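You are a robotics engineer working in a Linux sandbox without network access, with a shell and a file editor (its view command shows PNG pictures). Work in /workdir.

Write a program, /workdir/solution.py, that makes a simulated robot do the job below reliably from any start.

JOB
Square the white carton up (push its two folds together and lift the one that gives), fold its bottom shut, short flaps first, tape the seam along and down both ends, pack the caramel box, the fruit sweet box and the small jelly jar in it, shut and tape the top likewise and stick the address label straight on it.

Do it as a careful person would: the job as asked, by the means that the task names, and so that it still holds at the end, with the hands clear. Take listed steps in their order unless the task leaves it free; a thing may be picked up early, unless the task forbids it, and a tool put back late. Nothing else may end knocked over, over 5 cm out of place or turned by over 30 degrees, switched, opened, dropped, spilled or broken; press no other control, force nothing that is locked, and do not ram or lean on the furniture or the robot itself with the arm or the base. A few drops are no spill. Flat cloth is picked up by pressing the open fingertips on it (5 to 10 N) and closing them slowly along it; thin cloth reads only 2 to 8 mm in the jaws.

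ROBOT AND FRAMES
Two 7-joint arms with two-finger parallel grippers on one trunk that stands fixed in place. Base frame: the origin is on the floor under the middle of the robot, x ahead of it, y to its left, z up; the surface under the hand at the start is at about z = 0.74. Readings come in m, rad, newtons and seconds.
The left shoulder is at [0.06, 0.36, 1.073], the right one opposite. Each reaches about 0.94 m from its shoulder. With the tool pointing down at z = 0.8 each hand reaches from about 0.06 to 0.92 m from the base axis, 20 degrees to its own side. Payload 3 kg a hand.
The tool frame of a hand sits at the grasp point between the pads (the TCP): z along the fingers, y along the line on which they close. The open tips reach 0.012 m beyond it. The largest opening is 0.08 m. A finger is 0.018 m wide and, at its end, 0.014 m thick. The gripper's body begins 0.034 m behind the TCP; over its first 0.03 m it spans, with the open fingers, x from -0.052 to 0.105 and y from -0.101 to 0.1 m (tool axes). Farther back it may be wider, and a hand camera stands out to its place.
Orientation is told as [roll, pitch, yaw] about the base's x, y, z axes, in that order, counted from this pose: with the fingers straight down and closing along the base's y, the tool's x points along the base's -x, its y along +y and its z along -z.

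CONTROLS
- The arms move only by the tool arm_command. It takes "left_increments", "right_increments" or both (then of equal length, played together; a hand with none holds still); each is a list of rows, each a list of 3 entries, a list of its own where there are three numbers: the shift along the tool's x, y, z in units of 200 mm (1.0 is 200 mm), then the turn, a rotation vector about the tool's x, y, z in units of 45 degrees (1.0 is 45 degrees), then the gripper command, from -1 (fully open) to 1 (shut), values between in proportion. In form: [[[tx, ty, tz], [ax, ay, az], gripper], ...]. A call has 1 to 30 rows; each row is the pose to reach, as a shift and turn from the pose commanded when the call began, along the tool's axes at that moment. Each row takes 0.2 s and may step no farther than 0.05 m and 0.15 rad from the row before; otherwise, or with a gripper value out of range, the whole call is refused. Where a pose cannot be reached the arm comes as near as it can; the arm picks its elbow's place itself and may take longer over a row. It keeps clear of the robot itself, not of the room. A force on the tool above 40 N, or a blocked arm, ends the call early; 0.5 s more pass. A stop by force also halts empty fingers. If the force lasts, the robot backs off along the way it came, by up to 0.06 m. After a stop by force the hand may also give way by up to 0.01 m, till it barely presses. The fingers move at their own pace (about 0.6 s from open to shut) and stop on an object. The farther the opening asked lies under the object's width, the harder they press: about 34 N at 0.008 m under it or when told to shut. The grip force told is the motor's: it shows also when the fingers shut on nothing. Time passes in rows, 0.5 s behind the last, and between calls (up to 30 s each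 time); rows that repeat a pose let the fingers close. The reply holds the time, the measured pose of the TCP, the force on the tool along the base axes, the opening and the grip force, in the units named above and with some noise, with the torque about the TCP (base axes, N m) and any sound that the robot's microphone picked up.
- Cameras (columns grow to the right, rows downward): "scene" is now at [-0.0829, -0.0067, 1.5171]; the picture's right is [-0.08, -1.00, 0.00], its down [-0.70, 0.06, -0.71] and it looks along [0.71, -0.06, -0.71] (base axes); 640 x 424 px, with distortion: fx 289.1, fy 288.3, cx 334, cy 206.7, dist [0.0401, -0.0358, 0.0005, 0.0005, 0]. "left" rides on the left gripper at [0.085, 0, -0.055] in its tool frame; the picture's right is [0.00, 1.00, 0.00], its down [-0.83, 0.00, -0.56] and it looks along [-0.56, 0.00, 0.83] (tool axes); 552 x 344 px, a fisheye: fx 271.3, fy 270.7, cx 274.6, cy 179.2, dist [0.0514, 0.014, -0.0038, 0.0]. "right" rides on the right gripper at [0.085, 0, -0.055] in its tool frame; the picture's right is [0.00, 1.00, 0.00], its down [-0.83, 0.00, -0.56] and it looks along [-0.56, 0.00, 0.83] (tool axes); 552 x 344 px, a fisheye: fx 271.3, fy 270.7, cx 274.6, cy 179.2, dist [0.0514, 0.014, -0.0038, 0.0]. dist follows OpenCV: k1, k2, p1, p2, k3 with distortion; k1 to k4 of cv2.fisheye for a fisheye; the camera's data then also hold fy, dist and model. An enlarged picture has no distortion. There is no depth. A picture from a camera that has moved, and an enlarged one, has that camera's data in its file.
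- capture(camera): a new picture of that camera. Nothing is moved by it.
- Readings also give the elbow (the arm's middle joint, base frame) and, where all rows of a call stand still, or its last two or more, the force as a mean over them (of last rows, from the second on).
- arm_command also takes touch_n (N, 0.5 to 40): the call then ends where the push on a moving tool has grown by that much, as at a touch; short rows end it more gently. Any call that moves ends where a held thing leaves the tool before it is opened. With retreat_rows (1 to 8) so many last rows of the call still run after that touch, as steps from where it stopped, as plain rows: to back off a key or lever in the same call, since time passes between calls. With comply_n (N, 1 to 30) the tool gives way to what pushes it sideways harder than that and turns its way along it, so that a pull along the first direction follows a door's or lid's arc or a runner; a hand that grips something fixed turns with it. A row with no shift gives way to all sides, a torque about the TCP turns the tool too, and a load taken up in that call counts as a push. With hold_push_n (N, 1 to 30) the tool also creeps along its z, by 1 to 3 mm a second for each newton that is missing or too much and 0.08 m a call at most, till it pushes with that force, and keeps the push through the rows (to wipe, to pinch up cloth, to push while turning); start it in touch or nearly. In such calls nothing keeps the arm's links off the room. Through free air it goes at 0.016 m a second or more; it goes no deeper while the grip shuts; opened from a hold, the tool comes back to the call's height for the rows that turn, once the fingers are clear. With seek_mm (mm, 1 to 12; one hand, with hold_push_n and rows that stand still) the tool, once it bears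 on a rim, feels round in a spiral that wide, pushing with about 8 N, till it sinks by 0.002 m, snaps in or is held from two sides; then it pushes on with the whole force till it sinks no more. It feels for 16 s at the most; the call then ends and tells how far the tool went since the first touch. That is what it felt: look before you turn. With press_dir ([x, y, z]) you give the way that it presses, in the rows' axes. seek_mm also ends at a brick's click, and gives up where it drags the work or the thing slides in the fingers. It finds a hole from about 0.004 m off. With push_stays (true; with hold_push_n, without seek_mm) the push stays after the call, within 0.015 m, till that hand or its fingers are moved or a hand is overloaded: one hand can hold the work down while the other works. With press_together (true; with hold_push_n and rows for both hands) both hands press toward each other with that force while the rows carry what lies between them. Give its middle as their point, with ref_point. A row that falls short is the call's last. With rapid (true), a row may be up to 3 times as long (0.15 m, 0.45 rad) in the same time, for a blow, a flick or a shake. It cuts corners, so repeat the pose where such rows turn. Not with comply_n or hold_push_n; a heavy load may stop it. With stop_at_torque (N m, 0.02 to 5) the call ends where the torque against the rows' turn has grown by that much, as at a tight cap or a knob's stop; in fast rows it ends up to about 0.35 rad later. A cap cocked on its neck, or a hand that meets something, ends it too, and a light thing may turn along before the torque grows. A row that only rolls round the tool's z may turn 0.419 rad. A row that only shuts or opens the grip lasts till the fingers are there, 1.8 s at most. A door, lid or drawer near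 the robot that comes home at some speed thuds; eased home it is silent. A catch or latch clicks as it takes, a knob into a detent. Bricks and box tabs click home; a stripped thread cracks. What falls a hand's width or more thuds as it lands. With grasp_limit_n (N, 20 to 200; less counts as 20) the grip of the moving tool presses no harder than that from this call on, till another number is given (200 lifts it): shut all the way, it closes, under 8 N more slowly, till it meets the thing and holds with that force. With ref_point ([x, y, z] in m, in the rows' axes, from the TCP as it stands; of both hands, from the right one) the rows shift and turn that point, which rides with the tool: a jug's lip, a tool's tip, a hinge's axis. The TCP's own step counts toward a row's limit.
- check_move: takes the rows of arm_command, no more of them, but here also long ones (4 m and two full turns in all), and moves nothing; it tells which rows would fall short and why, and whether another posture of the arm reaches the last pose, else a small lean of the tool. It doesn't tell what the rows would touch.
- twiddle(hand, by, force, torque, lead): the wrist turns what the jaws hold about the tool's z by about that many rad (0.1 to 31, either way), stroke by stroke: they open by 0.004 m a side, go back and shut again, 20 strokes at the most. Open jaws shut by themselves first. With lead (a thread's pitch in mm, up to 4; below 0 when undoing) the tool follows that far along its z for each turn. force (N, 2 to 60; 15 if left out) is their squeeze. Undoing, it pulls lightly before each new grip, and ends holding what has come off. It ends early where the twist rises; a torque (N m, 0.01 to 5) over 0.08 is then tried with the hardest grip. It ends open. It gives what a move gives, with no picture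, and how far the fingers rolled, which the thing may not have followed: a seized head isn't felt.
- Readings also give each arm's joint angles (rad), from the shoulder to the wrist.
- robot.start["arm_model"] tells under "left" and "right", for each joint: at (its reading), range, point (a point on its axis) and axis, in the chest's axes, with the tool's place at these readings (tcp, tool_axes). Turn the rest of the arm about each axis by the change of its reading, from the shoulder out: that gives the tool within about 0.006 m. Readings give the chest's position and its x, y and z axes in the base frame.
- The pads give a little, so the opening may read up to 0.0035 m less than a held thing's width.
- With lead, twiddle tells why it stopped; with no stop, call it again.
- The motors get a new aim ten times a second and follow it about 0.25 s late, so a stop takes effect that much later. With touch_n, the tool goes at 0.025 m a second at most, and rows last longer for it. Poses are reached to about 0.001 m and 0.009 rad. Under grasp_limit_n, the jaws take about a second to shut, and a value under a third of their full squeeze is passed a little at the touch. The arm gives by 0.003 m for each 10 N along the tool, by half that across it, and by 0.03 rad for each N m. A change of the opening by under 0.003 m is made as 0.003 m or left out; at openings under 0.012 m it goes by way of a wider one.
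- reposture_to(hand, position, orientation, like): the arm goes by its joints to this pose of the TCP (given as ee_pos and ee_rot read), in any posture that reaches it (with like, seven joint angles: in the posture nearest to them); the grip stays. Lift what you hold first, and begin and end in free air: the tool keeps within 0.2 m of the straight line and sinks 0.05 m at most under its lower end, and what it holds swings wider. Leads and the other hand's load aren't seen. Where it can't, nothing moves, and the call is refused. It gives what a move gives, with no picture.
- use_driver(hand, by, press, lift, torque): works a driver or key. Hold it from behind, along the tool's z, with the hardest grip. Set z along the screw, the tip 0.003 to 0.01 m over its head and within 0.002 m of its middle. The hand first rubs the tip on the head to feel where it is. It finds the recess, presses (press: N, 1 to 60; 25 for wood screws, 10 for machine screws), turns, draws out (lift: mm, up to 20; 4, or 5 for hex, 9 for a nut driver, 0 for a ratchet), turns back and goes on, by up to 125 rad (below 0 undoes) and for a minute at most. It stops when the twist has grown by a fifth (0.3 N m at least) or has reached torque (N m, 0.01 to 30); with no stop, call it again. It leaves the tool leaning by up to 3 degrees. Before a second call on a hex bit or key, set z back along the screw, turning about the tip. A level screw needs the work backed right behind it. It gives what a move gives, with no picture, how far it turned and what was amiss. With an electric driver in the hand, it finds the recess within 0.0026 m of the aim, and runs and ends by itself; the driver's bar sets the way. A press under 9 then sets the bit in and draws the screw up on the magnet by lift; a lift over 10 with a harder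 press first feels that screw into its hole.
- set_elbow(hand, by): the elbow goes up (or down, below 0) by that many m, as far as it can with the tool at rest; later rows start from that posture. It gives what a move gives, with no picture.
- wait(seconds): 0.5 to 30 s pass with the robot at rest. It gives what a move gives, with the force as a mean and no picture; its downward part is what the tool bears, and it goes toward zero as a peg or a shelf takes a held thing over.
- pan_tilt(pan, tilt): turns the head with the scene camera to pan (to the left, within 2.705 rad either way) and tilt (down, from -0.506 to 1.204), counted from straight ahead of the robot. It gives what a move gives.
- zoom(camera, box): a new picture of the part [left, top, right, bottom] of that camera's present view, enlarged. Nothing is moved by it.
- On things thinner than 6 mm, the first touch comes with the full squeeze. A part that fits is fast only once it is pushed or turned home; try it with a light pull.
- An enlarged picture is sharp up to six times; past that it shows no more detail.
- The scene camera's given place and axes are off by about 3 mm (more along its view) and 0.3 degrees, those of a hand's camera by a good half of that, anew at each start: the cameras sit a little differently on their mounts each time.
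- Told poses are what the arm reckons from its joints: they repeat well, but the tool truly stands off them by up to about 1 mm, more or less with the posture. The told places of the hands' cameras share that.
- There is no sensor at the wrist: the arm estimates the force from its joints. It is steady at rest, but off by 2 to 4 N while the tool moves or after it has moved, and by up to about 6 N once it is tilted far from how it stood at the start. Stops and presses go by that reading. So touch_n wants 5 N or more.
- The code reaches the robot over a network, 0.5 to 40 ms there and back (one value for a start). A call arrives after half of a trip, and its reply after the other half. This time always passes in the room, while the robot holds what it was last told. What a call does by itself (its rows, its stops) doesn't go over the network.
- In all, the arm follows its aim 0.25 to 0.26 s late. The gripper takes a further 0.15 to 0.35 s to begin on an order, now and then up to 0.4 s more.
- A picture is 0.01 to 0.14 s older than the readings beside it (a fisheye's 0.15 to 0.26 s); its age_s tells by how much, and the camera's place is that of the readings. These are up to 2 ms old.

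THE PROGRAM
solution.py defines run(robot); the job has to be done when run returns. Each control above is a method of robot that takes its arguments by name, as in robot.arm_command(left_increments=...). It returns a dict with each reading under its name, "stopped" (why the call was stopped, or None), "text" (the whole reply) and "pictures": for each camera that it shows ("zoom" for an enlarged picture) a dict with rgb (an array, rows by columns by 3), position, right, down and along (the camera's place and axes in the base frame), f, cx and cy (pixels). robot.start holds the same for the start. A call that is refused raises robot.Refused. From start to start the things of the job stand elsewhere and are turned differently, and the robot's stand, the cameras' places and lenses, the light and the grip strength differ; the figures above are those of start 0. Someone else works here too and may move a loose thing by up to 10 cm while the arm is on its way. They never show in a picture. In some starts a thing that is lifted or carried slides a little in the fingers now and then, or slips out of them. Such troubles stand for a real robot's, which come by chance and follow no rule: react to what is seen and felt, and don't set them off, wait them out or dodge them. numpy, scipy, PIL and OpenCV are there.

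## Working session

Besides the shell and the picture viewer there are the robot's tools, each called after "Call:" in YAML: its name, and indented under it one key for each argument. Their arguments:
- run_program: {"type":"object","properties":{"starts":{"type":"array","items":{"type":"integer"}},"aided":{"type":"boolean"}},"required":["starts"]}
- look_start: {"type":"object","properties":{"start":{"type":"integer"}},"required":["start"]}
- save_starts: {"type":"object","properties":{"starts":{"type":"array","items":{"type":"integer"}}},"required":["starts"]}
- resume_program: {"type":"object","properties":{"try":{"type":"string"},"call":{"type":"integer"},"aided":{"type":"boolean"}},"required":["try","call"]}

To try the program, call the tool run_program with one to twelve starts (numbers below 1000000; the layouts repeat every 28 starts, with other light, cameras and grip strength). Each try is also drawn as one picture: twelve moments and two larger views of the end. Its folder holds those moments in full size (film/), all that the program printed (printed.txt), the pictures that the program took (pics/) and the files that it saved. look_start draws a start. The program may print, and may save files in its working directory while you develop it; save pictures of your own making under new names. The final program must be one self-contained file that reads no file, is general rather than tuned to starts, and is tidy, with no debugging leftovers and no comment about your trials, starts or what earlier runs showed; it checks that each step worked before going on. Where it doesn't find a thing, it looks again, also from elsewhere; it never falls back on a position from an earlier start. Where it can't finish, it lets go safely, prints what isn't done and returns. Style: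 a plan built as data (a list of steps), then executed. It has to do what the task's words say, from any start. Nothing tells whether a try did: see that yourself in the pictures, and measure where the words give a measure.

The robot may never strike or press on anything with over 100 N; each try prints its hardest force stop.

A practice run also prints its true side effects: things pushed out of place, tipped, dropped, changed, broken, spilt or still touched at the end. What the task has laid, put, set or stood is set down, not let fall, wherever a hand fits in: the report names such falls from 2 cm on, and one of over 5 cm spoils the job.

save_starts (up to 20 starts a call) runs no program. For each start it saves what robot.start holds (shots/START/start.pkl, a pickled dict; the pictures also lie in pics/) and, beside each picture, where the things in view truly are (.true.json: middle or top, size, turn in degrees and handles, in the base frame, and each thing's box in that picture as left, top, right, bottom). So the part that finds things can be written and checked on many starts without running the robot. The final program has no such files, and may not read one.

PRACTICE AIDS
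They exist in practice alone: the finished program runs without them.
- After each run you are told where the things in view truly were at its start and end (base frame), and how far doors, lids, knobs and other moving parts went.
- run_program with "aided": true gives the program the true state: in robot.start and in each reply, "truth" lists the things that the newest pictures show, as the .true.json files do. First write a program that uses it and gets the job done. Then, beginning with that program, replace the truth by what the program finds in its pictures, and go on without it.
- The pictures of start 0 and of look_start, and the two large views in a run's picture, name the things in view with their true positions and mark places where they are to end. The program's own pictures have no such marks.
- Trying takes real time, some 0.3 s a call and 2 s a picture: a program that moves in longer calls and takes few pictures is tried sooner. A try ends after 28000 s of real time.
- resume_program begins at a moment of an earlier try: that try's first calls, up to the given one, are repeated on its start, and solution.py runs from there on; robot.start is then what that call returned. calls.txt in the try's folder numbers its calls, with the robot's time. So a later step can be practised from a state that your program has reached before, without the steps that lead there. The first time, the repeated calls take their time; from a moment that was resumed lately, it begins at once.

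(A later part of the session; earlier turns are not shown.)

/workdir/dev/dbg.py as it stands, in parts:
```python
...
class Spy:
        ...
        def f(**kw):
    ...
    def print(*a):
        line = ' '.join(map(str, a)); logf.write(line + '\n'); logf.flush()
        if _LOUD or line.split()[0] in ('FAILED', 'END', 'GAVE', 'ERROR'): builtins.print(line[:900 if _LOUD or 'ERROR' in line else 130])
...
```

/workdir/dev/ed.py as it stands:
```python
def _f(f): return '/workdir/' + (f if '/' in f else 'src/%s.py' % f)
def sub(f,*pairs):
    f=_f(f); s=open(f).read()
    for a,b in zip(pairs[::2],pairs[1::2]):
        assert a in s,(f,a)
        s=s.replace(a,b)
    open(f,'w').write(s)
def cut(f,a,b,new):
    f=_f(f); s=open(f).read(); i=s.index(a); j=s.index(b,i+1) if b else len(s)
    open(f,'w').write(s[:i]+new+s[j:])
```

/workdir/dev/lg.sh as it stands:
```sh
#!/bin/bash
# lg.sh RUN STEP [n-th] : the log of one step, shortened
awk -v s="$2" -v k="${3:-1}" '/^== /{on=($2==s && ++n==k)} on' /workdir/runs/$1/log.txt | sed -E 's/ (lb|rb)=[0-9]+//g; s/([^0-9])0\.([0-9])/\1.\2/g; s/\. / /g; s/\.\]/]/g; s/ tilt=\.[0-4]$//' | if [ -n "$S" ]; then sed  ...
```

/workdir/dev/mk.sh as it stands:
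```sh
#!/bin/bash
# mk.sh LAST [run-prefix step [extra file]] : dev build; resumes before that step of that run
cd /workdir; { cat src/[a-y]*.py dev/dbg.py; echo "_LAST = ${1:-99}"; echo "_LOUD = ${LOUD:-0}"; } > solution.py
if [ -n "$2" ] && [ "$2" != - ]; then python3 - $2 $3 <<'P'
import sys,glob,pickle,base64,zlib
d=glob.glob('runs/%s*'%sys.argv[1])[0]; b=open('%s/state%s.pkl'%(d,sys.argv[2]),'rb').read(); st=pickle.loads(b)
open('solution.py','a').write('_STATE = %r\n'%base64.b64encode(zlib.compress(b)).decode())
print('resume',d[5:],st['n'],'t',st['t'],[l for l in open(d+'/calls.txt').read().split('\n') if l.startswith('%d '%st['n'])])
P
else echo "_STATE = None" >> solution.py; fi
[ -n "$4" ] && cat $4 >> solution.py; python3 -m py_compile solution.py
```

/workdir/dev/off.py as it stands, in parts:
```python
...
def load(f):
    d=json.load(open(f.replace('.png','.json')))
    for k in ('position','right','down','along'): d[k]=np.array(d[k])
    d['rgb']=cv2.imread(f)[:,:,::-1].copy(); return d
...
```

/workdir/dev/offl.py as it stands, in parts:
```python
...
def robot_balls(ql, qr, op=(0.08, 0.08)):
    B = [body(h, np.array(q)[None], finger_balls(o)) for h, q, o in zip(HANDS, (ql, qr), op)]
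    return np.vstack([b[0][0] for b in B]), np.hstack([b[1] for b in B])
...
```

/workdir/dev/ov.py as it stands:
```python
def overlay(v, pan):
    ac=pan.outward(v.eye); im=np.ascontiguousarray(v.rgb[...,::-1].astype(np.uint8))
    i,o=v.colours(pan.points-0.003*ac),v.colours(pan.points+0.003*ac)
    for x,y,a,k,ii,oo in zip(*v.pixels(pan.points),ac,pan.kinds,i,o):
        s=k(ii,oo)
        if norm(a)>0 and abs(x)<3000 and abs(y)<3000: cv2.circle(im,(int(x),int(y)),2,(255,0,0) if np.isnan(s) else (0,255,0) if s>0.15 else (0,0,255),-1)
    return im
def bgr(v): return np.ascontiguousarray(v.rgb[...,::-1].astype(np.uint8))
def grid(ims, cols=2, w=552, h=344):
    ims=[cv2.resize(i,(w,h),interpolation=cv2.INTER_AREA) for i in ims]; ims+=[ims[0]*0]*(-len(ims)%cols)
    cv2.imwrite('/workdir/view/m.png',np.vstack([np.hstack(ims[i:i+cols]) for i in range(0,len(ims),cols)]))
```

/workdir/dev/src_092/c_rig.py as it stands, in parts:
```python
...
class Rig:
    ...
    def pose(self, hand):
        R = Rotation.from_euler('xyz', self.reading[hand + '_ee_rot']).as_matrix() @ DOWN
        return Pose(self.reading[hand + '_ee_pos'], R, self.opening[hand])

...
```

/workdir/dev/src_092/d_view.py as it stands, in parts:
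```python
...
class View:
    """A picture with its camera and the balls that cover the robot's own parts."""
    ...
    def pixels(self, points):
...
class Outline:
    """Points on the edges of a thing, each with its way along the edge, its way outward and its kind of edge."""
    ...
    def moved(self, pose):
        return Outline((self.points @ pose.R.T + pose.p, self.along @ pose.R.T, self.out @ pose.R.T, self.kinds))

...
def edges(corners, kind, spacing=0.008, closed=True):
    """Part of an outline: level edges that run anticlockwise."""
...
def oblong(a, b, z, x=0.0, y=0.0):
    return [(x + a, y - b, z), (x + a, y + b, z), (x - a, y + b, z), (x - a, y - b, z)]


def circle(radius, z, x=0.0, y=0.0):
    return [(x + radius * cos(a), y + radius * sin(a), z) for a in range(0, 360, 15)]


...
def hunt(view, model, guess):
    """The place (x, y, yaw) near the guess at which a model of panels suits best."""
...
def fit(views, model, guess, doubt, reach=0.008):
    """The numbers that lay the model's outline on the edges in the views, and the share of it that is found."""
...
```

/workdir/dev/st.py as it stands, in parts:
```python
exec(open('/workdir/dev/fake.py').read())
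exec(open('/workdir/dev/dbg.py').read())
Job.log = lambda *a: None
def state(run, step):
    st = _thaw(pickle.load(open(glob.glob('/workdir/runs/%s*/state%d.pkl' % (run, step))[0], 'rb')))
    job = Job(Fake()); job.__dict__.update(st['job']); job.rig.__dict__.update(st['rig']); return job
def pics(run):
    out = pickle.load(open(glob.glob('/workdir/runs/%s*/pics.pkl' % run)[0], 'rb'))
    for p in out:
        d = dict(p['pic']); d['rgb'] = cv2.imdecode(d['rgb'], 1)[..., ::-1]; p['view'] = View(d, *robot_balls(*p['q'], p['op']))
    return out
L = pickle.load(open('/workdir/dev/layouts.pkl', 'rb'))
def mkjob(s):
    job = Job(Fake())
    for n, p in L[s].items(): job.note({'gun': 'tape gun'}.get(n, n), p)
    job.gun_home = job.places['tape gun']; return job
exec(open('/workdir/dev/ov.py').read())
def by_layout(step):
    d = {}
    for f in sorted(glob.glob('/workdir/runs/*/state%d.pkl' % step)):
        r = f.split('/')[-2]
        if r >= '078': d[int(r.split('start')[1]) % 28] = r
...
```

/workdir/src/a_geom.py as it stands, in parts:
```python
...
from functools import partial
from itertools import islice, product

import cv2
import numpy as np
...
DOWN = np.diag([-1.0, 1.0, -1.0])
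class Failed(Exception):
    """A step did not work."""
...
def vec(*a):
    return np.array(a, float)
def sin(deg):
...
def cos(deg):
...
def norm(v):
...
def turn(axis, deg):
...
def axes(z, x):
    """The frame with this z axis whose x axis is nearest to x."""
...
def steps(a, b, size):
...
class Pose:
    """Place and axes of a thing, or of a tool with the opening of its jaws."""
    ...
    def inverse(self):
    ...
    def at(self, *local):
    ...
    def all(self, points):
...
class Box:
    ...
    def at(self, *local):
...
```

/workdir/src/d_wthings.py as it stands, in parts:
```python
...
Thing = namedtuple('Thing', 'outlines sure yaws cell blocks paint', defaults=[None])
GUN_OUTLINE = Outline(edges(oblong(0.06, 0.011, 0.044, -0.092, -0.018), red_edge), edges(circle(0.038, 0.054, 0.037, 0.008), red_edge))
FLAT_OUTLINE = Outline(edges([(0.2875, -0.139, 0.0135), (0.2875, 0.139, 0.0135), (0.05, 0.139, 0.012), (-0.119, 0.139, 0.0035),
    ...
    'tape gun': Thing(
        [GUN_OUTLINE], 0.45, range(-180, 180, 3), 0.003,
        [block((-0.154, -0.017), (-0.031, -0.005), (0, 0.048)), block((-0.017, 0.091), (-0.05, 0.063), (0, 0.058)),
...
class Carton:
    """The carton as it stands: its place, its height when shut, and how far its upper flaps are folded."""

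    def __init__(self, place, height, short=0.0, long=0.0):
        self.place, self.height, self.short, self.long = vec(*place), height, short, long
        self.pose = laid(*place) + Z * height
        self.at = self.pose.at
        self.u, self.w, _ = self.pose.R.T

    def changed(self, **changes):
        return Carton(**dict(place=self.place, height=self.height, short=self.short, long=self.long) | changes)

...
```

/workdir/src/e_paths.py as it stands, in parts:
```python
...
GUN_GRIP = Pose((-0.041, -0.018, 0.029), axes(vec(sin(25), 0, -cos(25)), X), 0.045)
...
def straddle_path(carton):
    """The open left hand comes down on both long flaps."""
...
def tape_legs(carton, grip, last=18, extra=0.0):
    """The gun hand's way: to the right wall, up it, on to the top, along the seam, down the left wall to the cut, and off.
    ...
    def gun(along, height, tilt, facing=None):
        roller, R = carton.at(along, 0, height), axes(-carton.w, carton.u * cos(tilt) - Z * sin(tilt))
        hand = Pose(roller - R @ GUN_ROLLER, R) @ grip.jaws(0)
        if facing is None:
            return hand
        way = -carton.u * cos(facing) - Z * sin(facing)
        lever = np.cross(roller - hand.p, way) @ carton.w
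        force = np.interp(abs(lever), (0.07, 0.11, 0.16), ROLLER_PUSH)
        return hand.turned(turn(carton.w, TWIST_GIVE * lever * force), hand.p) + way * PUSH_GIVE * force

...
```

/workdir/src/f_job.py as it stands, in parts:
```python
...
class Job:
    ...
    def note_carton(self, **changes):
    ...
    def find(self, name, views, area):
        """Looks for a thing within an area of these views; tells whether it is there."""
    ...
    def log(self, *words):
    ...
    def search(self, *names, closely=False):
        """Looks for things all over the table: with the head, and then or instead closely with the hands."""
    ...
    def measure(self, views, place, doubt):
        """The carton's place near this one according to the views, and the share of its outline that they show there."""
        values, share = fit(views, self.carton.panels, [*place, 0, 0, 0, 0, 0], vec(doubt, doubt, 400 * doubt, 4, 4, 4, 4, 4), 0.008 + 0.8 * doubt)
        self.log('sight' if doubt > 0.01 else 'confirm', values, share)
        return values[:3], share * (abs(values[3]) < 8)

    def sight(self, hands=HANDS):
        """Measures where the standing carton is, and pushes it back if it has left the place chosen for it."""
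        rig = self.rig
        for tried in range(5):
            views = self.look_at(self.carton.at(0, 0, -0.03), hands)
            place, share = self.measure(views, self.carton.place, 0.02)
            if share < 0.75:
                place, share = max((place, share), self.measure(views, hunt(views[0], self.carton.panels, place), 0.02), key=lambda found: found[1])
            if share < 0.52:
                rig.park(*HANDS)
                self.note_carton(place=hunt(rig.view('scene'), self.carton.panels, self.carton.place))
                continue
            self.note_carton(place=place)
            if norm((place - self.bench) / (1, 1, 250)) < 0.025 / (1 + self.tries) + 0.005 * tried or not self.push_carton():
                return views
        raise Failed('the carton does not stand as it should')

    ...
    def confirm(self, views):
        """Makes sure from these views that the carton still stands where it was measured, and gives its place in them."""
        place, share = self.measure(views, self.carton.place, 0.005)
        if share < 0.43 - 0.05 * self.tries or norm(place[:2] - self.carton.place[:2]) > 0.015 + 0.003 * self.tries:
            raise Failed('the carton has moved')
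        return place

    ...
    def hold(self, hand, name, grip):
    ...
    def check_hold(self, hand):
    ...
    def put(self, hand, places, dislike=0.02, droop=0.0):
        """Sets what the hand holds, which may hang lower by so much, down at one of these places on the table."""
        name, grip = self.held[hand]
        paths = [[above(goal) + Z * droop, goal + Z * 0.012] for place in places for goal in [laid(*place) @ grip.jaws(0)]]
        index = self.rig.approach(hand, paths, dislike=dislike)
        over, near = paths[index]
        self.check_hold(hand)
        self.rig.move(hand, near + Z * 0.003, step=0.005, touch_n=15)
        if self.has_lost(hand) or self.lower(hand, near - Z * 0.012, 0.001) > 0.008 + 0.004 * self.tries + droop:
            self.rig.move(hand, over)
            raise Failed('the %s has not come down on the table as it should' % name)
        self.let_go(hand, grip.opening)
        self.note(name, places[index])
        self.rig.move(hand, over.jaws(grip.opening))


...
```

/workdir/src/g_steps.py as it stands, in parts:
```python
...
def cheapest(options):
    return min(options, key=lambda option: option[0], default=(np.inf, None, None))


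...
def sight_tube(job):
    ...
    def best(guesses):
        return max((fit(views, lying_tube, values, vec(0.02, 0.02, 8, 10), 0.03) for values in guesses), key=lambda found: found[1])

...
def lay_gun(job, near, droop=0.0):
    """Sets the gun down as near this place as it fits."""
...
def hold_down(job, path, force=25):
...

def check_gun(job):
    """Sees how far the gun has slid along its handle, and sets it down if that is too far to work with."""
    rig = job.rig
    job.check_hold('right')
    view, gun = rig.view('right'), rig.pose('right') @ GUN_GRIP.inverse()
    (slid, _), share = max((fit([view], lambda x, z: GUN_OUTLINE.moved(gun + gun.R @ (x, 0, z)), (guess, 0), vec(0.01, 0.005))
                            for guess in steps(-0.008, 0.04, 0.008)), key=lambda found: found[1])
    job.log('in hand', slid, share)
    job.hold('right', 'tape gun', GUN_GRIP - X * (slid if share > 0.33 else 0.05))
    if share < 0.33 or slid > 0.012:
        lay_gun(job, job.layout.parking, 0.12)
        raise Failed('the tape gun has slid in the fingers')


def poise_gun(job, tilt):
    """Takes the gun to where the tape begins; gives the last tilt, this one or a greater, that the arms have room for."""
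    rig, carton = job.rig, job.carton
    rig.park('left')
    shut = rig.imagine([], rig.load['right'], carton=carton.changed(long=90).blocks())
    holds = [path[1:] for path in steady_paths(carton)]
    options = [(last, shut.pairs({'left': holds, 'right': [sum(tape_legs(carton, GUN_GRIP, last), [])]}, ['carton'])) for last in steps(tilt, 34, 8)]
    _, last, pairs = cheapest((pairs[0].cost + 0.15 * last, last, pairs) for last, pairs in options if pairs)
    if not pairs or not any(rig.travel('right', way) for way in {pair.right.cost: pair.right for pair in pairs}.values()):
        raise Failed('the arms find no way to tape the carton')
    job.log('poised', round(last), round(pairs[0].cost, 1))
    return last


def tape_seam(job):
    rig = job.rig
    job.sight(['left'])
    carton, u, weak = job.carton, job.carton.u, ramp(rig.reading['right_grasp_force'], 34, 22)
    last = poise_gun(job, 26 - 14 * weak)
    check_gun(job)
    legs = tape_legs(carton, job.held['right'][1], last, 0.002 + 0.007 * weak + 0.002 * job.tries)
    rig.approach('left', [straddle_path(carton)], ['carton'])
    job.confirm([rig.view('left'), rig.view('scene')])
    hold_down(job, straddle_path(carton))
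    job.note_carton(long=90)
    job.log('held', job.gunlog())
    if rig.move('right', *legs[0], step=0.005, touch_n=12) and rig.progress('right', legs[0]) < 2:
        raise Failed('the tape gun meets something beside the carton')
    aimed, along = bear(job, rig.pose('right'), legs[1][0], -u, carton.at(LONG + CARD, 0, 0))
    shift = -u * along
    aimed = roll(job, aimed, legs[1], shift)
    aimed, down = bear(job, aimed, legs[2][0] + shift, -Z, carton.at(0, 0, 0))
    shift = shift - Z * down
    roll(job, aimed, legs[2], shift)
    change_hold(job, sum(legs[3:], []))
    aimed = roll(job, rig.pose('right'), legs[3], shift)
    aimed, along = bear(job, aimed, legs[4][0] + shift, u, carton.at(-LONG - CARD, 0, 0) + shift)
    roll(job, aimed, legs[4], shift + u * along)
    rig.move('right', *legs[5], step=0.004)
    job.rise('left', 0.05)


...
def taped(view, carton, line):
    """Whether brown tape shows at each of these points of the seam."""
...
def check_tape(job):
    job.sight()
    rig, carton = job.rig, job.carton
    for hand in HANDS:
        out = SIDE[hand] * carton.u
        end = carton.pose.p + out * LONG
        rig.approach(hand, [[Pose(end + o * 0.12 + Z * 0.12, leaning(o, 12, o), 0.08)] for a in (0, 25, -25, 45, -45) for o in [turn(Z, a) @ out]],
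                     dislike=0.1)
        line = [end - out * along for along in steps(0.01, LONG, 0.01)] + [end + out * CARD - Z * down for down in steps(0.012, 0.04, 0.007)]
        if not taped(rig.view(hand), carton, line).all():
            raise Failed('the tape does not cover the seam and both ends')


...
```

View /workdir/view/m.png

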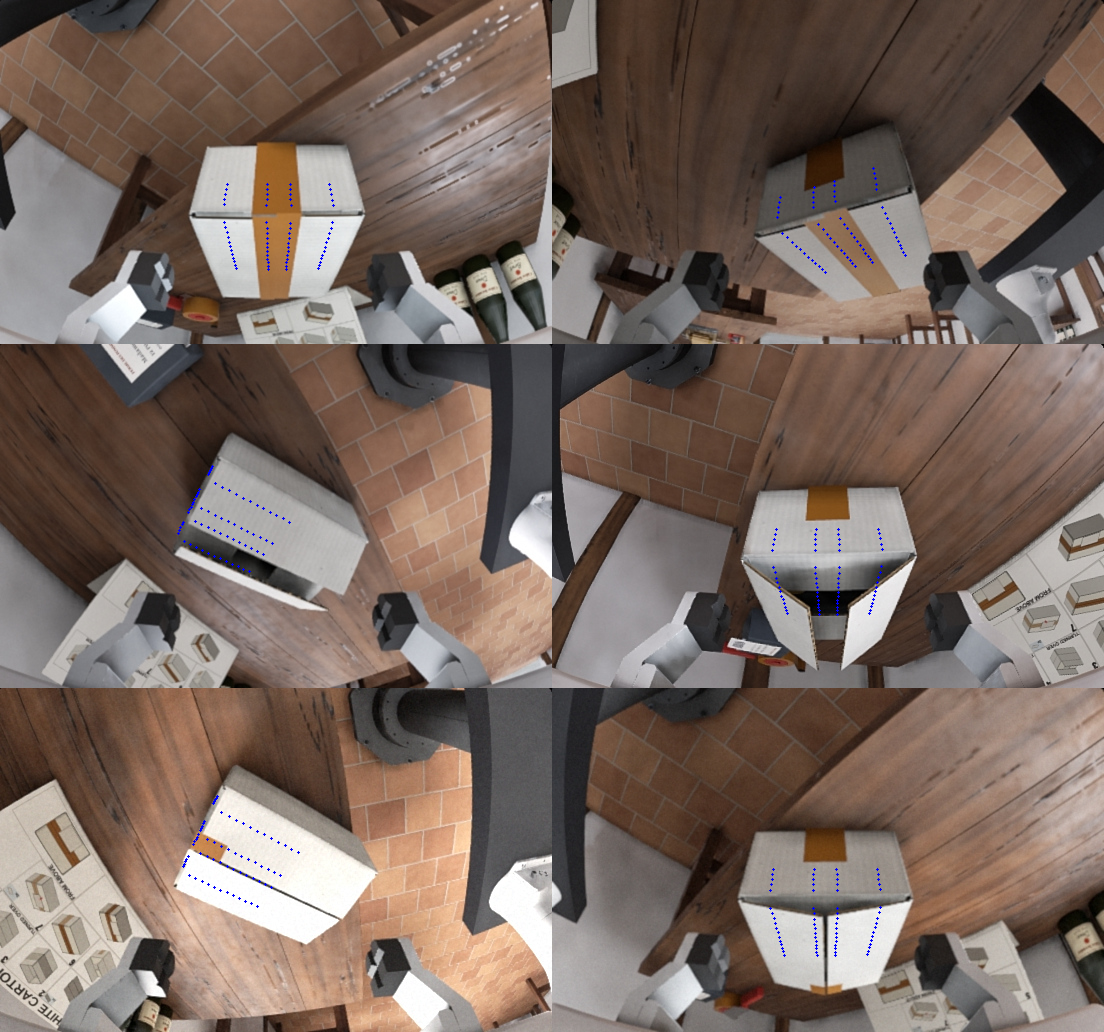

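```bash
cd /workdir && f() { S=1 W=125 dev/lg.sh $1 $2 $3 | grep -v "sight\|confirm\|steady" | sed 's/ [lrbf][tb]=.*//' ; }; f 093_start101 11 | head -12; echo; f 093_start101 22 | grep SOUND | tr '\n' ' '; f 093_start101 22 4 | head -12; echo; f 093_start96 22; f 093_start96 22 2 | head -10; echo; f 093_start98 22
```

```text
== 11 tape the bottom #201 t=464 real 768
#209 poised 12 2.0 F [-0 0 0] [ 1 -3 -3]
#210 in hand -.0003 .5833 F [-0 0 0] [ 1 -3 -3]
#216 held rol [187 -0 20] w=22.0 G=21 M=-.01 off [-1 -1 -0] F [-2 0 21] [ 1 -1 -5]
  SOUND #218 rip
#218 bear .0018 rol [134 -1 -53] w=22.0 G=21 M=-.57 off [-1 0 -0] F [-2 1 25] [ 5 -2 -4]
  SOUND #219 rip
#219 rolled [111 14] -.0 rol [111 0 14] w=22.0 G=21 M=-.04 off [ 1 -1 1] F [-1 2 24] [-0 -1 -5]
  SOUND #220 rip
#220 bear .0005 rol [113 0 12] w=22.0 G=21 M=.48 off [ 1 -1 0] F [-1 2 24] [-0 -2 2]
  SOUND #221 rip, rip
#221 rolled [38 13] -.1 rol [38 0 12] w=22.0 G=21 M=-.07 off [ 1 -1 1] F [-2 1 25] [ 0 -1 -5]

  SOUND #446 rip   SOUND #448 snap, rip   SOUND #449 rip, rip   SOUND #458 rip, rip, rip   SOUND #459 rip, rip   SOUND #460 rip, rip   SOUND #461 rip   SOUND #463 rip, rip, snap, rip   SOUND #464 snap == 22 tape the top #696 t=1529 real 2289
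#704 pushed left [.0012 .0009 0 ] F [-1 1 1] [ 2 -1 -5]
#715 poised 12 2.0 F [0 0 1] [-2 -2 -5]
#716 in hand .0005 .6667 F [0 0 1] [-2 -2 -5]
#722 held rol [187 -0 21] w=22.0 G=21 M=.04 off [-1 -1 -2] F [-6 -5 24] [-1 -2 -5]
  SOUND #724 rip
#724 bear .0015 rol [133 1 -53] w=22.2 G=21 M=-.59 off [-1 1 -2] F [-6 -4 25] [ 5 -0 -6]
  SOUND #725 snap, rip
#725 rolled [112 15] -.3 rol [112 1 15] w=22.0 G=21 M=-.18 off [ 2 -1 -1] F [-6 -4 25] [-1 -3 -4]
  SOUND #726 snap, rip
#726 bear -.0002 rol [111 1 12] w=22.2 G=21 M=.68 off [ 2 -1 -1] F [-6 -4 24] [ 1 -2 4]
  SOUND #727 rip, rip

== 22 tape the top #441 t=964 real 1405
#448 poised 26 1.7 F [ 0 -1 2] [ 2 3 -1]
#449 in hand -.0016 .5833 F [ 0 -1 2] [ 2 3 -1]
  !SLIP #450 red tape gun [ 37 -17  17] [ 40 -17  11] 152.0 81
#455 held rol [187 -0 20] w=22.1 G=43 M=-.24 off [ 0 -0 6] F [-1 -4 22] [0 2 0]
#457 bear -.0018 rol [137 1 -57] w=22.1 G=43 M=-1.35 off [1 0 6] F [-2 -4 25] [9 1 1]
#458 rolled [114 13] .4 rol [114 1 13] w=22.1 G=43 M=-.01 off [ 1 -1 6] F [-2 -4 25] [3 4 1]
#459 bear -.0016 rol [114 0 13] w=22.1 G=43 M=.80 off [ 2 -1 6] F [-2 -4 25] [ 4 2 11]
#460 rolled [41 14] -.2 rol [42 1 13] w=22.1 G=43 M=-.20 off [ 1 -0 6] F [-3 -4 26] [ 2 2 -2]
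#468 rolled [1 9] -.2 rol [ 2 -1 13] w=22.1 G=43 M=.14 off [ 2 -0 6] F [ 1 -2 25] [ 6 2 15]
#469 rolled [-46 8] -2.1 rol [-39 -1 13] w=21.8 G=43 M=-.82 off [ 1 -0 5] F [ 1 -1 25] [ 5 2 12]
#470 rolled [-90 6] -2.6 rol [-83 -0 12] w=21.8 G=43 M=-.95 off [ 1 -1 6] F [ 1 -2 26] [5 3 9]
#471 rolled [-141 -6] -.2 rol [-140 -1 -10] w=22.1 G=43 M=.28 off [ 1 -0 6] F [ 1 -1 26] [5 2 1]
#472 bear -.0011 rol [-134 -2 -8] w=22.1 G=43 M=.99 off [ 2 -1 6] F [ 1 -1 25] [-4 4 0]
#473 rolled [-126 -50] .9 rol [-132 -2 -56] w=22.1 G=44 M=1.06 off [ 1 -1 6] F [ 1 -2 25] [-2 3 -0]
  !MOVED #474 caramel box [.68  .102 .763] [.699, .091, .763] 43.0 6
  !MOVED #474 small jelly jar [.6   .059 .774] [.625, .04, .774] 159.0 4
#474 rolled [-125 -52] .1 rol [-129 -1 -55] w=22.1 G=43 M=.66 off [ 1 -1 6] F [ 1 -2 24] [-4 3 -0]
== 22 tape the top #534 t=1166 real 1688
#542 pushed left [ .005 -.0067 0 ] F [-1 -1 2] [ 2 -1 -2]
  !MOVED #548 caramel box [.699 .102 .763] [.678, .086, .763] 39.0 6
  !MOVED #548 white carton [.723 .153 .795] [.702, .137, .795] -53.0 90
#548 pushed left [-.02 -.0151 -0 ] F [2 2 4] [ 1 1 -4]
  !MOVED #549 caramel box [.678 .086 .763] [.7, .102, .763] 38.0 6
  !MOVED #549 white carton [.702 .137 .795] [.724, .153, .795] -54.0 90
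  !MOVED #555 caramel box [.7   .102 .763] [.679, .087, .763] 38.0 6
  !MOVED #555 white carton [.724 .153 .795] [.703, .138, .795] -53.0 90
#555 pushed left [-.0199 -.015 -0 ] F [1 3 5] [-0 -2 -6]

== 22 tape the top #413 t=888 real 1287
  !SLIP #420 red tape gun [  8 -16  55] [ 26 -16  43] 137.0 88
#420 poised 26 1.7 F [-0 -1 -0] [ 1 -1 -4]
#421 in hand .0014 .3333 F [-0 -1 -0] [ 1 -1 -4]
#427 held rol [186 -0 20] w=21.6 G=34 M=.09 off [ 2 -2 -28] F [-2 -2 23] [ 2 -2 -4]
#429 bear .0073 rol [129 1 -50] w=21.6 G=34 M=-.28 off [ 2 0 -27] F [-4 -2 26] [ 4 -1 -3]
#430 bear .0125 rol [123 1 -51] w=21.8 G=34 M=-.35 off [ 1 2 -26] F [-3 -2 26] [ 5 -2 -3]
  !SLIP #431 red tape gun [ 26 -16  43] [ 29 -23  36] 151.0 81
  SOUND #431 rip
#431 bear .0133 rol [119 -0 -52] w=22.2 G=34 M=-.55 off [ 0 5 -20] F [-3 -2 26] [ 6 -1 -3]
  SOUND #432 snap, rip
#432 rolled [100 16] .5 rol [98 0 17] w=21.6 G=34 M=.26 off [ 3 1 -24] F [-3 -2 26] [ 3 -0 -2]
  !SLIP #433 red tape gun [ 29 -23  36] [ 29 -16  41] 140.0 85
  SOUND #433 rip
#433 bear .0027 rol [102 0 11] w=21.6 G=33 M=.38 off [ 3 -2 -25] F [-3 -2 25] [ 3 -2 3]
#434 bear .0047 rol [101 -0 8] w=21.8 G=35 M=.47 off [ 3 -3 -26] F [-3 -2 26] [ 2 -1 4]
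#435 rolled [27 10] .1 rol [26 0 10] w=21.6 G=34 M=.10 off [ 2 -3 -28] F [-3 -2 26] [ 2 -2 -3]
  SOUND #443 snap
#443 rolled [-14 6] .4 rol [-16 0 11] w=21.9 G=34 M=.24 off [ 1 -4 -30] F [ 2 -2 26] [ 4 -1 10]
  !SLIP #444 red tape gun [ 29 -16  41] [ 25 -20  40] -51.0 92
#444 rolled [-63 5] -.9 rol [-60 -0 7] w=22.1 G=34 M=-.47 off [ -1 2 -26] F [ 2 -2 27] [ 3 -3 4]
#445 rolled [-108 2] -.8 rol [-105 -1 4] w=21.9 G=34 M=-.36 off [ -1 2 -26] F [ 2 -1 26] [ 3 -1 1]
#446 rolled [-159 -11] -.1 rol [-158 -1 -11] w=21.6 G=34 M=.28 off [ 0 -1 -27] F [ 2 -1 27] [ 2 -2 -3]
#447 bear .0068 rol [-144 -1 -6] w=21.6 G=34 M=.36 off [ 0 -0 -27] F [ 2 -1 25] [ 2 -2 -4]
#448 bear .0124 rol [-138 -1 -7] w=21.6 G=34 M=.24 off [ 1 -1 -28] F [ 2 -2 25] [-1 -1 -5]
  !SLIP #449 red tape gun [ 25 -20  40] [ 26 -13  43] -51.0 85
#449 bear .0165 rol [-132 -0 -7] w=22.1 G=34 M=.34 off [ 1 -5 -28] F [ 2 -2 25] [-1 -2 -3]
#450 bear .0184 rol [-128 -0 -8] w=22.6 G=34 M=.47 off [ -0 -7 -30] F [ 2 -2 25] [ 1 -3 -4]
  !SLIP #451 red tape gun [ 26 -13  43] [ 21 -12  49] -40.0 91
#451 rolled [-124 -54] -.0 rol [-124 0 -54] w=22.1 G=34 M=.37 off [ -2 -6 -35] F [ 2 -1 24] [-1 -1 -3]
  !SLIP #452 red tape gun [ 21 -12  49] [18 -7 50] -24.0 95
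#452 rolled [-122 -56] .1 rol [-127 -2 -52] w=23.2 G=34 M=.48 off [ -4 -11 -38] F [ 5 3 23] [-7 -6 4]
  !SLIP #453 red tape gun [18 -7 50] [ 28 -15  42] -58.0 86
```

```bash
cd /workdir && cat > dev/mkhand.py <<'E'
exec(open('/workdir/dev/st.py').read())
out=[]
for d in sorted(glob.glob('runs/08[789]*')+glob.glob('runs/09*')):
    r=d[5:]
    try: P=pickle.load(open(d+'/pics.pkl','rb'))
    except Exception: continue
    for p in P:
        if p['cam']=='right' and p['tag'].startswith('tape the') and abs(p['op'][1]-0.022)<0.003:
            p['run']=r; out.append(p)
pickle.dump(out,open('/tmp/hand.pkl','wb')); print(len(out))
E
python3 dev/mkhand.py; cat > /tmp/h.py <<'E'
exec(open('/workdir/dev/st.py').read())
H=pickle.load(open('/tmp/hand.pkl','rb'))
for p in H:
    d = dict(p['pic']); d['rgb'] = cv2.imdecode(d['rgb'], 1)[..., ::-1]; p['view'] = View(d, *robot_balls(*p['q'], p['op']))
    p['hand']=Pose(p['rep']['right_ee_pos'],Rotation.from_euler('xyz', p['rep']['right_ee_rot']).as_matrix() @ DOWN); p['gun']=p['hand']@GUN_GRIP.inverse()
    p['off']=1000*(p['gun'].inverse().at(*p['T']['red tape gun']['centre'])-Z*0.029)
E
cat > /tmp/a.py <<'E'
exec(open('/tmp/h.py').read())
sel=[p for p in H if norm(p['off'])>4]
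for p in sel: print(p['run'],p['n'],p['off'].round())
ims=[]
for p in [H[0]]+[p for p in H if p['run']=='093_start101'][1:2]+sel[-2:]:
    im=bgr(p['view'])
    for x,y in zip(*p['view'].pixels(GUN_OUTLINE.moved(p['gun']).points)): cv2.circle(im,(int(x),int(y)),2,(255,255,0),-1)
    ims.append(im)
grid(ims,2)
E
python3 /tmp/a.py
```

```text
113
092_start93 191 [-5. -1.  1.]
092_start93 429 [-5. -1.  2.]
093_start96 449 [ 1. -1.  6.]
093_start98 421 [  1.  -2. -28.]
```

View /workdir/view/m.png

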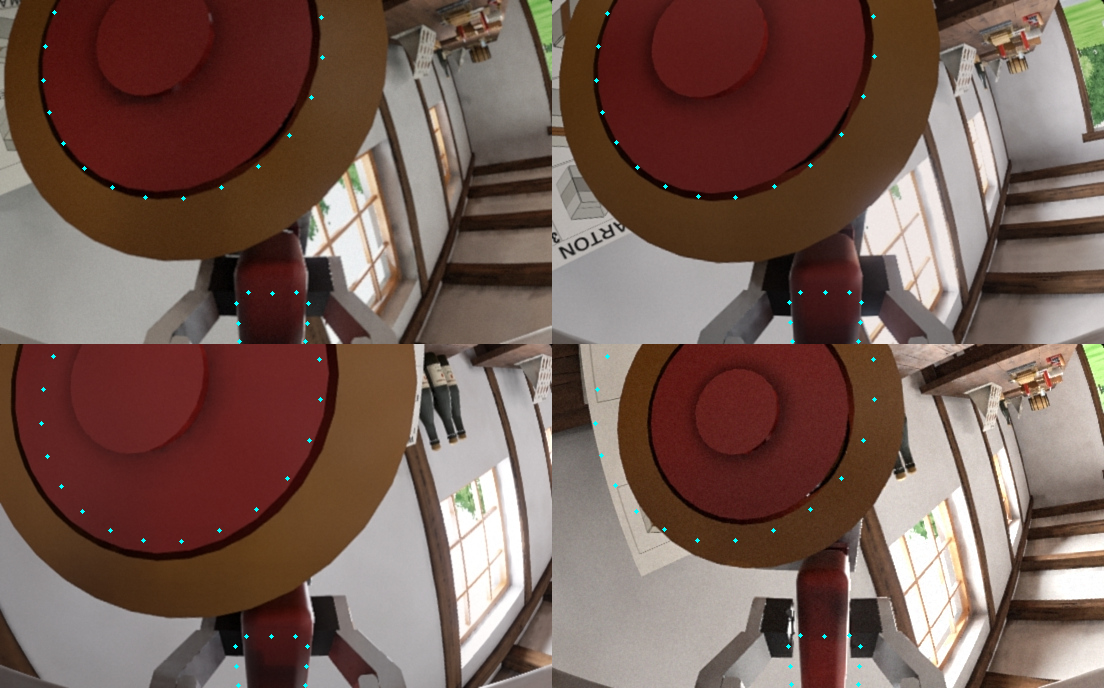

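```bash
cd /workdir && cat > /tmp/a.py <<'E'
exec(open('/tmp/h.py').read())
HUB=Outline(edges(circle(0.038, 0.054, 0.037, 0.008), red_edge))
rows=[]
for p in H:
    gun=p['gun']
    v,share=max((fit([p['view']], lambda *s: HUB.moved(gun + gun.R @ s), (g, 0, 0), vec(0.01,0.003, 0.01)) for g in (0,0.01)), key=lambda f:f[1])
    rows.append((*(1000*v),share,*p['off'],p['T']['red tape gun']['tilt']))
    if norm(p['off'])>2.8 or abs(rows[-1][-1]-90)>1.5 or p['run']=='093_start101': print(p['run'],p['n'],np.round(rows[-1],1))
rows=np.array(rows); ok=norm(rows[:,4:7])<4
print(np.percentile(rows[ok],[0,5,50,95,100],axis=0).round(2))
E
python3 /tmp/a.py; for f in runs/09[23]*/log.txt; do awk -v f=$f '/^== /{on=($3=="tape"); k=0; s=""} on&&/SOUND/{s=s" "$3$4$5} on&&/ bear /&&k==0{b=$3; k=1; s=s" |"} on&&/ rolled /&&k==1{k=2; match($0,/th=[0-9.]*/); th=substr($0,RSTART,RLENGTH); match($0,/G=[0-9]*/); print substr(f,14,5), th, substr($0,RSTART,RLENGTH), b, s}' $f; done | grep -v "rip | rip$\|rip | rip,rip" | head -30
```

```text
088_start63 436 [-0.  -0.1 -1.9  1.  -1.2 -1.3 -1.3 92. ]
089_start72 160 [-1.6  0.5  0.2  1.  -3.7 -0.1  0.1 90. ]
089_start72 381 [-1.1  0.9  0.6  1.  -2.9 -0.1  0.2 90. ]
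089_start75 233 [ 0.5  0.5 -2.3  1.  -1.3 -1.3 -3.2 93. ]
089_start75 456 [-0.   0.4 -0.8  1.  -1.9 -1.3 -2.4 92. ]
089_start81 464 [ 0.3  0.5 -2.1  1.  -1.  -1.5 -1.3 92. ]
092_start86 471 [-1.2 -0.3  1.9  1.  -2.8 -0.8  0.1 90. ]
092_start88 197 [ 0.1  0.6 -2.2  1.  -2.5 -0.4 -1.7 90. ]
092_start90 192 [-0.3 -1.  -3.6  0.9 -1.3 -0.4 -1.2 92. ]
092_start93 191 [-1.8  3.9  1.4  1.  -5.4 -0.7  0.5 90. ]
092_start93 429 [-1.4  4.   2.7  1.  -5.4 -0.8  1.6 90. ]
092_start94 175 [-0.4  3.2 -6.3  1.  -1.6 -0.9 -1.9 92. ]
093_start101 210 [-0.6  1.2  1.3  1.  -1.4 -0.6 -0.4 91. ]
093_start101 438 [-0.4  0.8  0.5  1.  -0.9 -0.9 -0.8 91. ]
093_start101 518 [ 0.3  0.9 -0.5  1.  -0.6 -0.7 -1.5 92. ]
093_start101 614 [-0.9  1.2  0.1  1.  -1.7 -0.3 -1.9 91. ]
093_start101 716 [ 0.3  1.  -0.5  1.  -1.  -1.1 -1.9 92. ]
093_start88 199 [-0.6 -0.3 -1.6  1.  -2.9 -0.6 -0.6 90. ]
093_start88 501 [-0.8  0.2 -1.2  1.  -3.3 -0.4 -0.5 90. ]
093_start96 449 [-1.  -1.8 10.9  1.   1.1 -1.2  5.7 81. ]
093_start98 421 [  0.1   2.  -27.9   0.9   1.3  -2.  -28.2  88. ]
[[-1.76 -1.73 -6.34  0.87 -3.75 -1.91 -3.25 90.  ]
 [-1.17 -1.34 -3.25  1.   -2.38 -1.45 -1.83 90.  ]
 [-0.16  0.6  -0.45  1.   -0.71 -0.69 -0.2  90.  ]
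 [ 0.5   3.03  2.58  1.    1.34 -0.03  0.87 92.  ]
 [ 0.85  3.41  3.82  1.    2.13  0.68  1.37 93.  ]]
t83/l th=88.7 G=28 0.0021  rip | snap,rip snap,rip,rip
t84/l th=88.2 G=40 -0.001  rip | snap,rip,rip
t87/l th=90.0 G=36 -0.0016  rip,snap,rip | snap,rip,rip
t88/l th=89.1 G=45 0.0038  | rip rip
t89/l th=89.3 G=40 0.0008  rip,snap,rip | snap,rip,rip
t90/l th=88.2 G=23 0.0019  rip | snap,rip,snap,
t91/l th=88.6 G=40 0.0031  rip | snap,rip,snap,
t94/l th=90.4 G=25 0.0038  | rip rip
t94/l th=90.4 G=25 0.0022  rip | snap,rip,snap,
t101/ th=87.9 G=21 0.001  rip |
t101/ th=87.9 G=21 0.0028  | rip snap,rip
t101/ th=87.9 G=21 0.002  rip |
t101/ th=88.0 G=21 0.0015  rip | snap,rip
t102/ th=87.7 G=28 0.0004  rip,snap,rip | snap,rip,rip
t84/l th=90.2 G=40 -0.0012  rip,snap,rip | snap,rip,rip
t85/l th=89.5 G=30 -0.0014  | rip,rip
t85/l th=89.5 G=30 0.0004  rip,snap,rip | snap,rip,rip
t89/l th=87.7 G=39 0.0004  rip,snap,rip | snap,rip,rip
t92/l th=89.6 G=24 -0.0038  | rip,rip
t92/l th=89.6 G=24 -0.0034  rip,snap,rip | snap,rip,rip
t96/l th=88.4 G=43 -0.0018  |
t96/l th=88.4 G=43 -0.0025  rip,snap,rip, | snap,rip,rip
t98/l th=90.1 G=34 0.0052  | rip rip
t98/l th=90.1 G=34 0.0073  | rip snap,rip
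t99/l th=89.4 G=44 0.0036  | rip rip
t99/l th=89.4 G=44 0.0042  | rip rip
```

```bash
cd /workdir && cat > /tmp/a.py <<'E'
import glob,re,numpy as np
rows={11:[],22:[]}
for f in sorted(glob.glob('runs/08[789]*/log.txt')+glob.glob('runs/09*/log.txt')):
    for blk in re.split(r'(?m)^== ',open(f).read())[1:]:
        st=int(blk.split()[0])
        if st not in rows: continue
        m=re.findall(r'sight \[.*?\] \[(.*?)\] .*?ERR .*?/(\S+) .*th=(\S+)',blk); g=re.search(r'G=(\d+)',blk)
        if not m or not g: continue
        m=m[-1]; sk=float(m[0].split()[1]); ye=float(m[1]); th=float(m[2])
        seg=blk[blk.index(' bear '):] if ' bear ' in blk else ''
        seg=seg[:seg.find(' rolled ')]; seg=seg[seg.rfind(' bear '):]
        rows[st].append((sk,(90-th)*(1 if st==22 else -1),ye,int(g[1]),seg.count('rip'),seg.count('snap')))
        if int(g[1])<24: print(f[5:17],st,np.round(rows[st][-1],1))
for st,r in rows.items():
    r=np.array(r); print(st,len(r),'true skew',np.percentile(r[:,1],[0,10,50,90,100]),'err',np.percentile(r[:,0]-r[:,1],[0,10,50,90,100]).round(1),'wall err',np.percentile(r[:,0]-r[:,1]+r[:,2],[0,10,50,90,100]).round(1),'now',np.percentile(-r[:,1]+r[:,2],[0,10,50,90,100]).round(1))
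E
python3 /tmp/a.py
```

```text
088_start63/ 11 [-2.5 -1.4  0.  22.   0.   0. ]
088_start63/ 22 [ 1.1  1.4 -0.1 22.   0.   0. ]
089_start75/ 11 [-2.2 -1.3 -0.2 21.   0.   0. ]
089_start75/ 22 [ 1.   1.3 -0.1 20.   0.   0. ]
092_start90/ 11 [-2.3 -1.8  0.1 21.   1.   0. ]
092_start90/ 22 [ 1.5  1.8  0.  22.   3.   2. ]
093_start101 11 [-2.3 -2.1 -0.4 21.   1.   0. ]
093_start101 22 [ 1.8  2.1 -0.5 21.   0.   0. ]
093_start101 22 [ 1.8  2.1 -0.5 21.   1.   1. ]
093_start101 22 [ 1.6  2.1 -0.6 21.   0.   0. ]
093_start101 22 [ 1.7  2.  -0.7 21.   1.   1. ]
11 57 true skew [-2.3  -1.74 -0.8   0.04  0.6 ] err [-1.7 -1.3 -0.6 -0.3  0.1] wall err [-2.1 -1.6 -0.9 -0.4 -0.1] now [-0.9 -0.4  0.6  1.7  2.4]
22 55 true skew [-0.5  -0.1   0.8   2.06  2.3 ] err [-0.9 -0.5 -0.3 -0.1  0.4] wall err [-1.7 -1.  -0.6 -0.1  0.1] now [-2.8 -2.6 -1.3 -0.   0.4]
```

```bash
cd /workdir && cat > /tmp/e.py <<'E'
exec(open('/workdir/dev/ed.py').read())
sub('d_wthings', '''its place, its height when shut, and how far its upper flaps are folded."""''', '''its place, its height when shut, how far its upper flaps are folded, and how far it is out of square."""''',
"short=0.0, long=0.0):\n        self.place, self.height, self.short, self.long = vec(*place), height, short, long",
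"short=0.0, long=0.0, skew=0.0):\n        self.place, self.height, self.short, self.long, self.skew = vec(*place), height, short, long, skew",
"long=self.long) | changes)", "long=self.long, skew=self.skew) | changes)",
"GUN_OUTLINE = Outline(edges(oblong(0.06, 0.011, 0.044, -0.092, -0.018), red_edge), edges(circle(0.038, 0.054, 0.037, 0.008), red_edge))",
"GUN_REEL = edges(circle(0.038, 0.054, 0.037, 0.008), red_edge)",
"[GUN_OUTLINE], 0.45,", "[Outline(edges(oblong(0.06, 0.011, 0.044, -0.092, -0.018), red_edge), GUN_REEL)], 0.45,")
sub('f_job', '''"""The carton's place near this one according to the views, and the share of its outline that they show there."""''',
'''"""The share of the carton's outline that the views show near this place, its place in them, and its skew."""''',
"        return values[:3], share * (abs(values[3]) < 8)", "        return share * (abs(values[3]) < 8), values[:3], values[3]",
"""            place, share = self.measure(views, self.carton.place, 0.02)
            if share < 0.75:
                place, share = max((place, share), self.measure(views, hunt(views[0], self.carton.panels, place), 0.02), key=lambda found: found[1])
""", """            share, place, skew = found = self.measure(views, self.carton.place, 0.02)
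            if share < 0.75:
                share, place, skew = max(found, self.measure(views, hunt(views[0], self.carton.panels, place), 0.02), key=itemgetter(0))
""", "            self.note_carton(place=place)\n", "            self.note_carton(place=place, skew=skew)\n",
"        place, share = self.measure(views, self.carton.place, 0.005)", "        share, place, _ = self.measure(views, self.carton.place, 0.005)",
"> 0.008 + 0.004 * self.tries + droop:", "> 0.04 + droop:")
sub('a_geom', "from itertools import islice, product\n", "from itertools import islice, product\nfrom operator import itemgetter\n")
sub('e_paths', "        roller, R = carton.at(along, 0, height), axes(-carton.w, carton.u * cos(tilt) - Z * sin(tilt))\n",
"        roller = carton.at(along, 0, height)\n        R = turn(Z, carton.skew * (height < 0)) @ axes(-carton.w, carton.u * cos(tilt) - Z * sin(tilt))\n")
cut('g_steps', "def check_gun(", "def poise_gun(", '''def check_gun(job):
    """Sees by its reel how far the gun has slid in the fingers, and sets it down if that is too far to work with."""
    rig = job.rig
    job.check_hold('right')
    view, gun = rig.view('right'), rig.pose('right') @ GUN_GRIP.inverse()
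    (slid, _, lifted), share = max((fit([view], lambda *by: Outline(GUN_REEL).moved(gun + gun.R @ by), X * guess, vec(0.01, 0.003, 0.01))
                                    for guess in steps(-0.008, 0.04, 0.008)), key=itemgetter(1))
    job.log('in hand', slid, lifted, share)
    job.hold('right', 'tape gun', GUN_GRIP - X * (slid if share > 0.6 else 0.05))
    if share < 0.6 or slid > 0.012 or abs(lifted) > 0.005 + 0.002 * job.tries:
        lay_gun(job, job.layout.parking, 0.12)
        raise Failed('the tape gun has slid in the fingers')


''')
sub('g_steps', "key=lambda option: option[0]", "key=itemgetter(0)", "key=lambda found: found[1]", "key=itemgetter(1)",
"""        if not taped(rig.view(hand), carton, line).all():
""", """        covered = taped(rig.view(hand), carton, line)
        if not covered.all():
            job.note_carton(long=90 if covered.any() else 45)
""")
E
python3 /tmp/e.py; LOUD=1 dev/mk.sh 22 093_start101 22
```

```text
resume 093_start101 429 t 944.4 ['429 944.4 s arm_command']
```

```bash
cd /workdir && cat > /tmp/e.py <<'E'
exec(open('/workdir/dev/ed.py').read())
a="""    check_gun(job)
    legs = tape_legs(carton, job.held['right'][1], last, 0.002 + 0.007 * weak + 0.002 * job.tries)
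"""
sub('g_steps', a, "", "    hold_down(job, straddle_path(carton))\n", a+"    hold_down(job, straddle_path(carton))\n")
E
python3 /tmp/e.py; dev/mk.sh 22 093_start101 22
```

```text
resume 093_start101 429 t 944.4 ['429 944.4 s arm_command']
```

Call:
resume_program:
  try: "093_start101"
  call: 429
  aided: true

```text
start 101: the program ran to its end; ended at 1048 s after 40 calls; force stops 1, the hardest at 40 N; side effects: gift gun is still touched; picture: runs/094_start101/film.png
truly, at the start (base frame, m): white carton middle [0.686, -0.137, 0.742], turned -103.0 degrees; caramel box middle [0.67, 0.121, 0.757], turned 141.0 degrees; white carton inside top [0.64, -0.127, 0.828], turned -103.0 degrees; fruit sweet box middle [0.848, 0.104, 0.755], turned -26.0 degrees; small jelly jar middle [0.922, 0.194, 0.769], turned -104.0 degrees; address label middle [0.652, -0.645, 0.815], turned -93.0 degrees; white carton back bottom flap middle [0.554, -0.282, 0.752], turned to 0.0 degrees (shut 90.0, open 0.0); white carton right bottom flap middle [0.551, -0.317, 0.745], turned to -0.0 degrees (shut 90.0, open 0.0); white carton back wall middle [0.648, -0.303, 0.752], turned to 178.0 degrees (shut 90.0, open 0.0); white carton front bottom flap middle [0.592, -0.116, 0.742], turned to 0.0 degrees (shut 90.0, open 0.0); white carton left bottom flap middle [0.603, -0.083, 0.749], turned to 0.0 degrees (shut 90.0, open 0.0); white carton back top flap middle [0.742, -0.324, 0.752], turned to 0.0 degrees (shut 90.0, open 0.0); white carton left wall middle [0.693, -0.103, 0.749], turned to 2.0 degrees (shut 90.0, open 0.0); white carton front top flap middle [0.78, -0.159, 0.742], turned to 0.0 degrees (shut 90.0, open 0.0)
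truly, at the end (base frame, m): white carton middle [0.747, 0.119, 0.795], turned -55.0 degrees; caramel box middle [0.722, 0.066, 0.763], turned -144.0 degrees; small jelly jar middle [0.646, 0.024, 0.774], turned 170.0 degrees; red tape gun middle [0.565, 0.222, 0.936], turned -54.0 degrees; white carton left top flap middle [0.634, 0.131, 0.841], turned to 94.6 degrees (shut 90.0, open 0.0); white carton front top flap middle [0.712, 0.094, 0.848], turned to 90.4 degrees (shut 90.0, open 0.0); white carton left wall middle [0.608, 0.165, 0.795], turned to 87.9 degrees (shut 90.0, open 0.0); white carton back top flap middle [0.644, 0.038, 0.848], turned to 90.4 degrees (shut 90.0, open 0.0); white carton right top flap middle [0.723, 0.001, 0.84], turned to 95.8 degrees (shut 90.0, open 0.0); white carton back wall middle [0.609, 0.013, 0.795], turned to 92.1 degrees (shut 90.0, open 0.0); white carton right bottom flap middle [0.723, 0.001, 0.745], turned to 89.7 degrees (shut 90.0, open 0.0); white carton right wall middle [0.749, -0.033, 0.795], turned to 87.9 degrees (shut 90.0, open 0.0)
truly, parts that move: white carton back bottom flap turns from 90 (shut) to 0 (open) degrees: 0 at the start, -2.7 to 90.4 on the way, 90.1 at the end; white carton right bottom flap turns from 90 (shut) to 0 (open) degrees: -0 at the start, -0 to 153.1 on the way, 89.7 at the end; white carton back wall turns from 90 (shut) to 0 (open) degrees: 178 at the start, 45 to 178 on the way, 92.1 at the end; white carton front bottom flap turns from 90 (shut) to 0 (open) degrees: 0 at the start, 0 to 90.4 on the way, 90.1 at the end; white carton left bottom flap turns from 90 (shut) to 0 (open) degrees: 0 at the start, 0 to 157.8 on the way, 89.9 at the end; white carton back top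 flap turns from 90 (shut) to 0 (open) degrees: 0 at the start, 0 to 90.4 on the way, 90.4 at the end; white carton left wall turns from 90 (shut) to 0 (open) degrees: 2 at the start, 2 to 135 on the way, 87.9 at the end; white carton front top flap turns from 90 (shut) to 0 (open) degrees: 0 at the start, -0.4 to 90.4 on the way, 90.4 at the end
END #469 real 213
```

```bash
cd /workdir && f() { S=1 W=125 dev/lg.sh $1 $2 $3 | grep -v "confirm\|steady" | sed 's/ [lrbf][tb]=.*//' ; }; f 094_start101 22 | head -16
```

```text
== 22 tape the top #430 t=945 real 0
#433 sight [.676 .063] [-55 1.8 0 .1 -2.1 -3.6] .91 ERR -2,-3/-.5
#438 poised 12 2.1 F [0 2 1] [ 0 -2 -3]
#443 in hand -.0005 .0003 1.0 F [-1 2 1] [ 1 -2 -5]
#445 held rol [187 -0 20] w=22.0 G=21 M=-.10 off [-1 -1 -1] F [-2 -1 22] [ 0 -2 -5]
  SOUND #447 rip
#447 bear .0025 rol [132 0 -53] w=22.2 G=21 M=-.32 off [-2 0 -1] F [-3 -3 25] [ 5 -1 -5]
  SOUND #448 snap, rip
#448 bear .0032 rol [130 0 -53] w=22.4 G=20 M=-.49 off [-1 0 -1] F [-3 -2 25] [ 5 -2 -4]
  SOUND #449 snap, rip, rip
#449 rolled [110 14] .1 rol [109 0 14] w=22.0 G=21 M=.03 off [ 1 -1 -1] F [-2 -2 25] [ 2 -2 -4]
  SOUND #450 rip
#450 bear .0003 rol [110 -1 11] w=22.2 G=21 M=.74 off [ 0 -2 -1] F [-2 -2 25] [ 3 -2 5]
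  SOUND #451 rip, rip
#451 rolled [37 13] -.1 rol [37 -0 13] w=22.0 G=21 M=-.01 off [ 1 -1 -0] F [-2 -2 25] [ 0 -2 -4]
  SOUND #460 rip, rip
```

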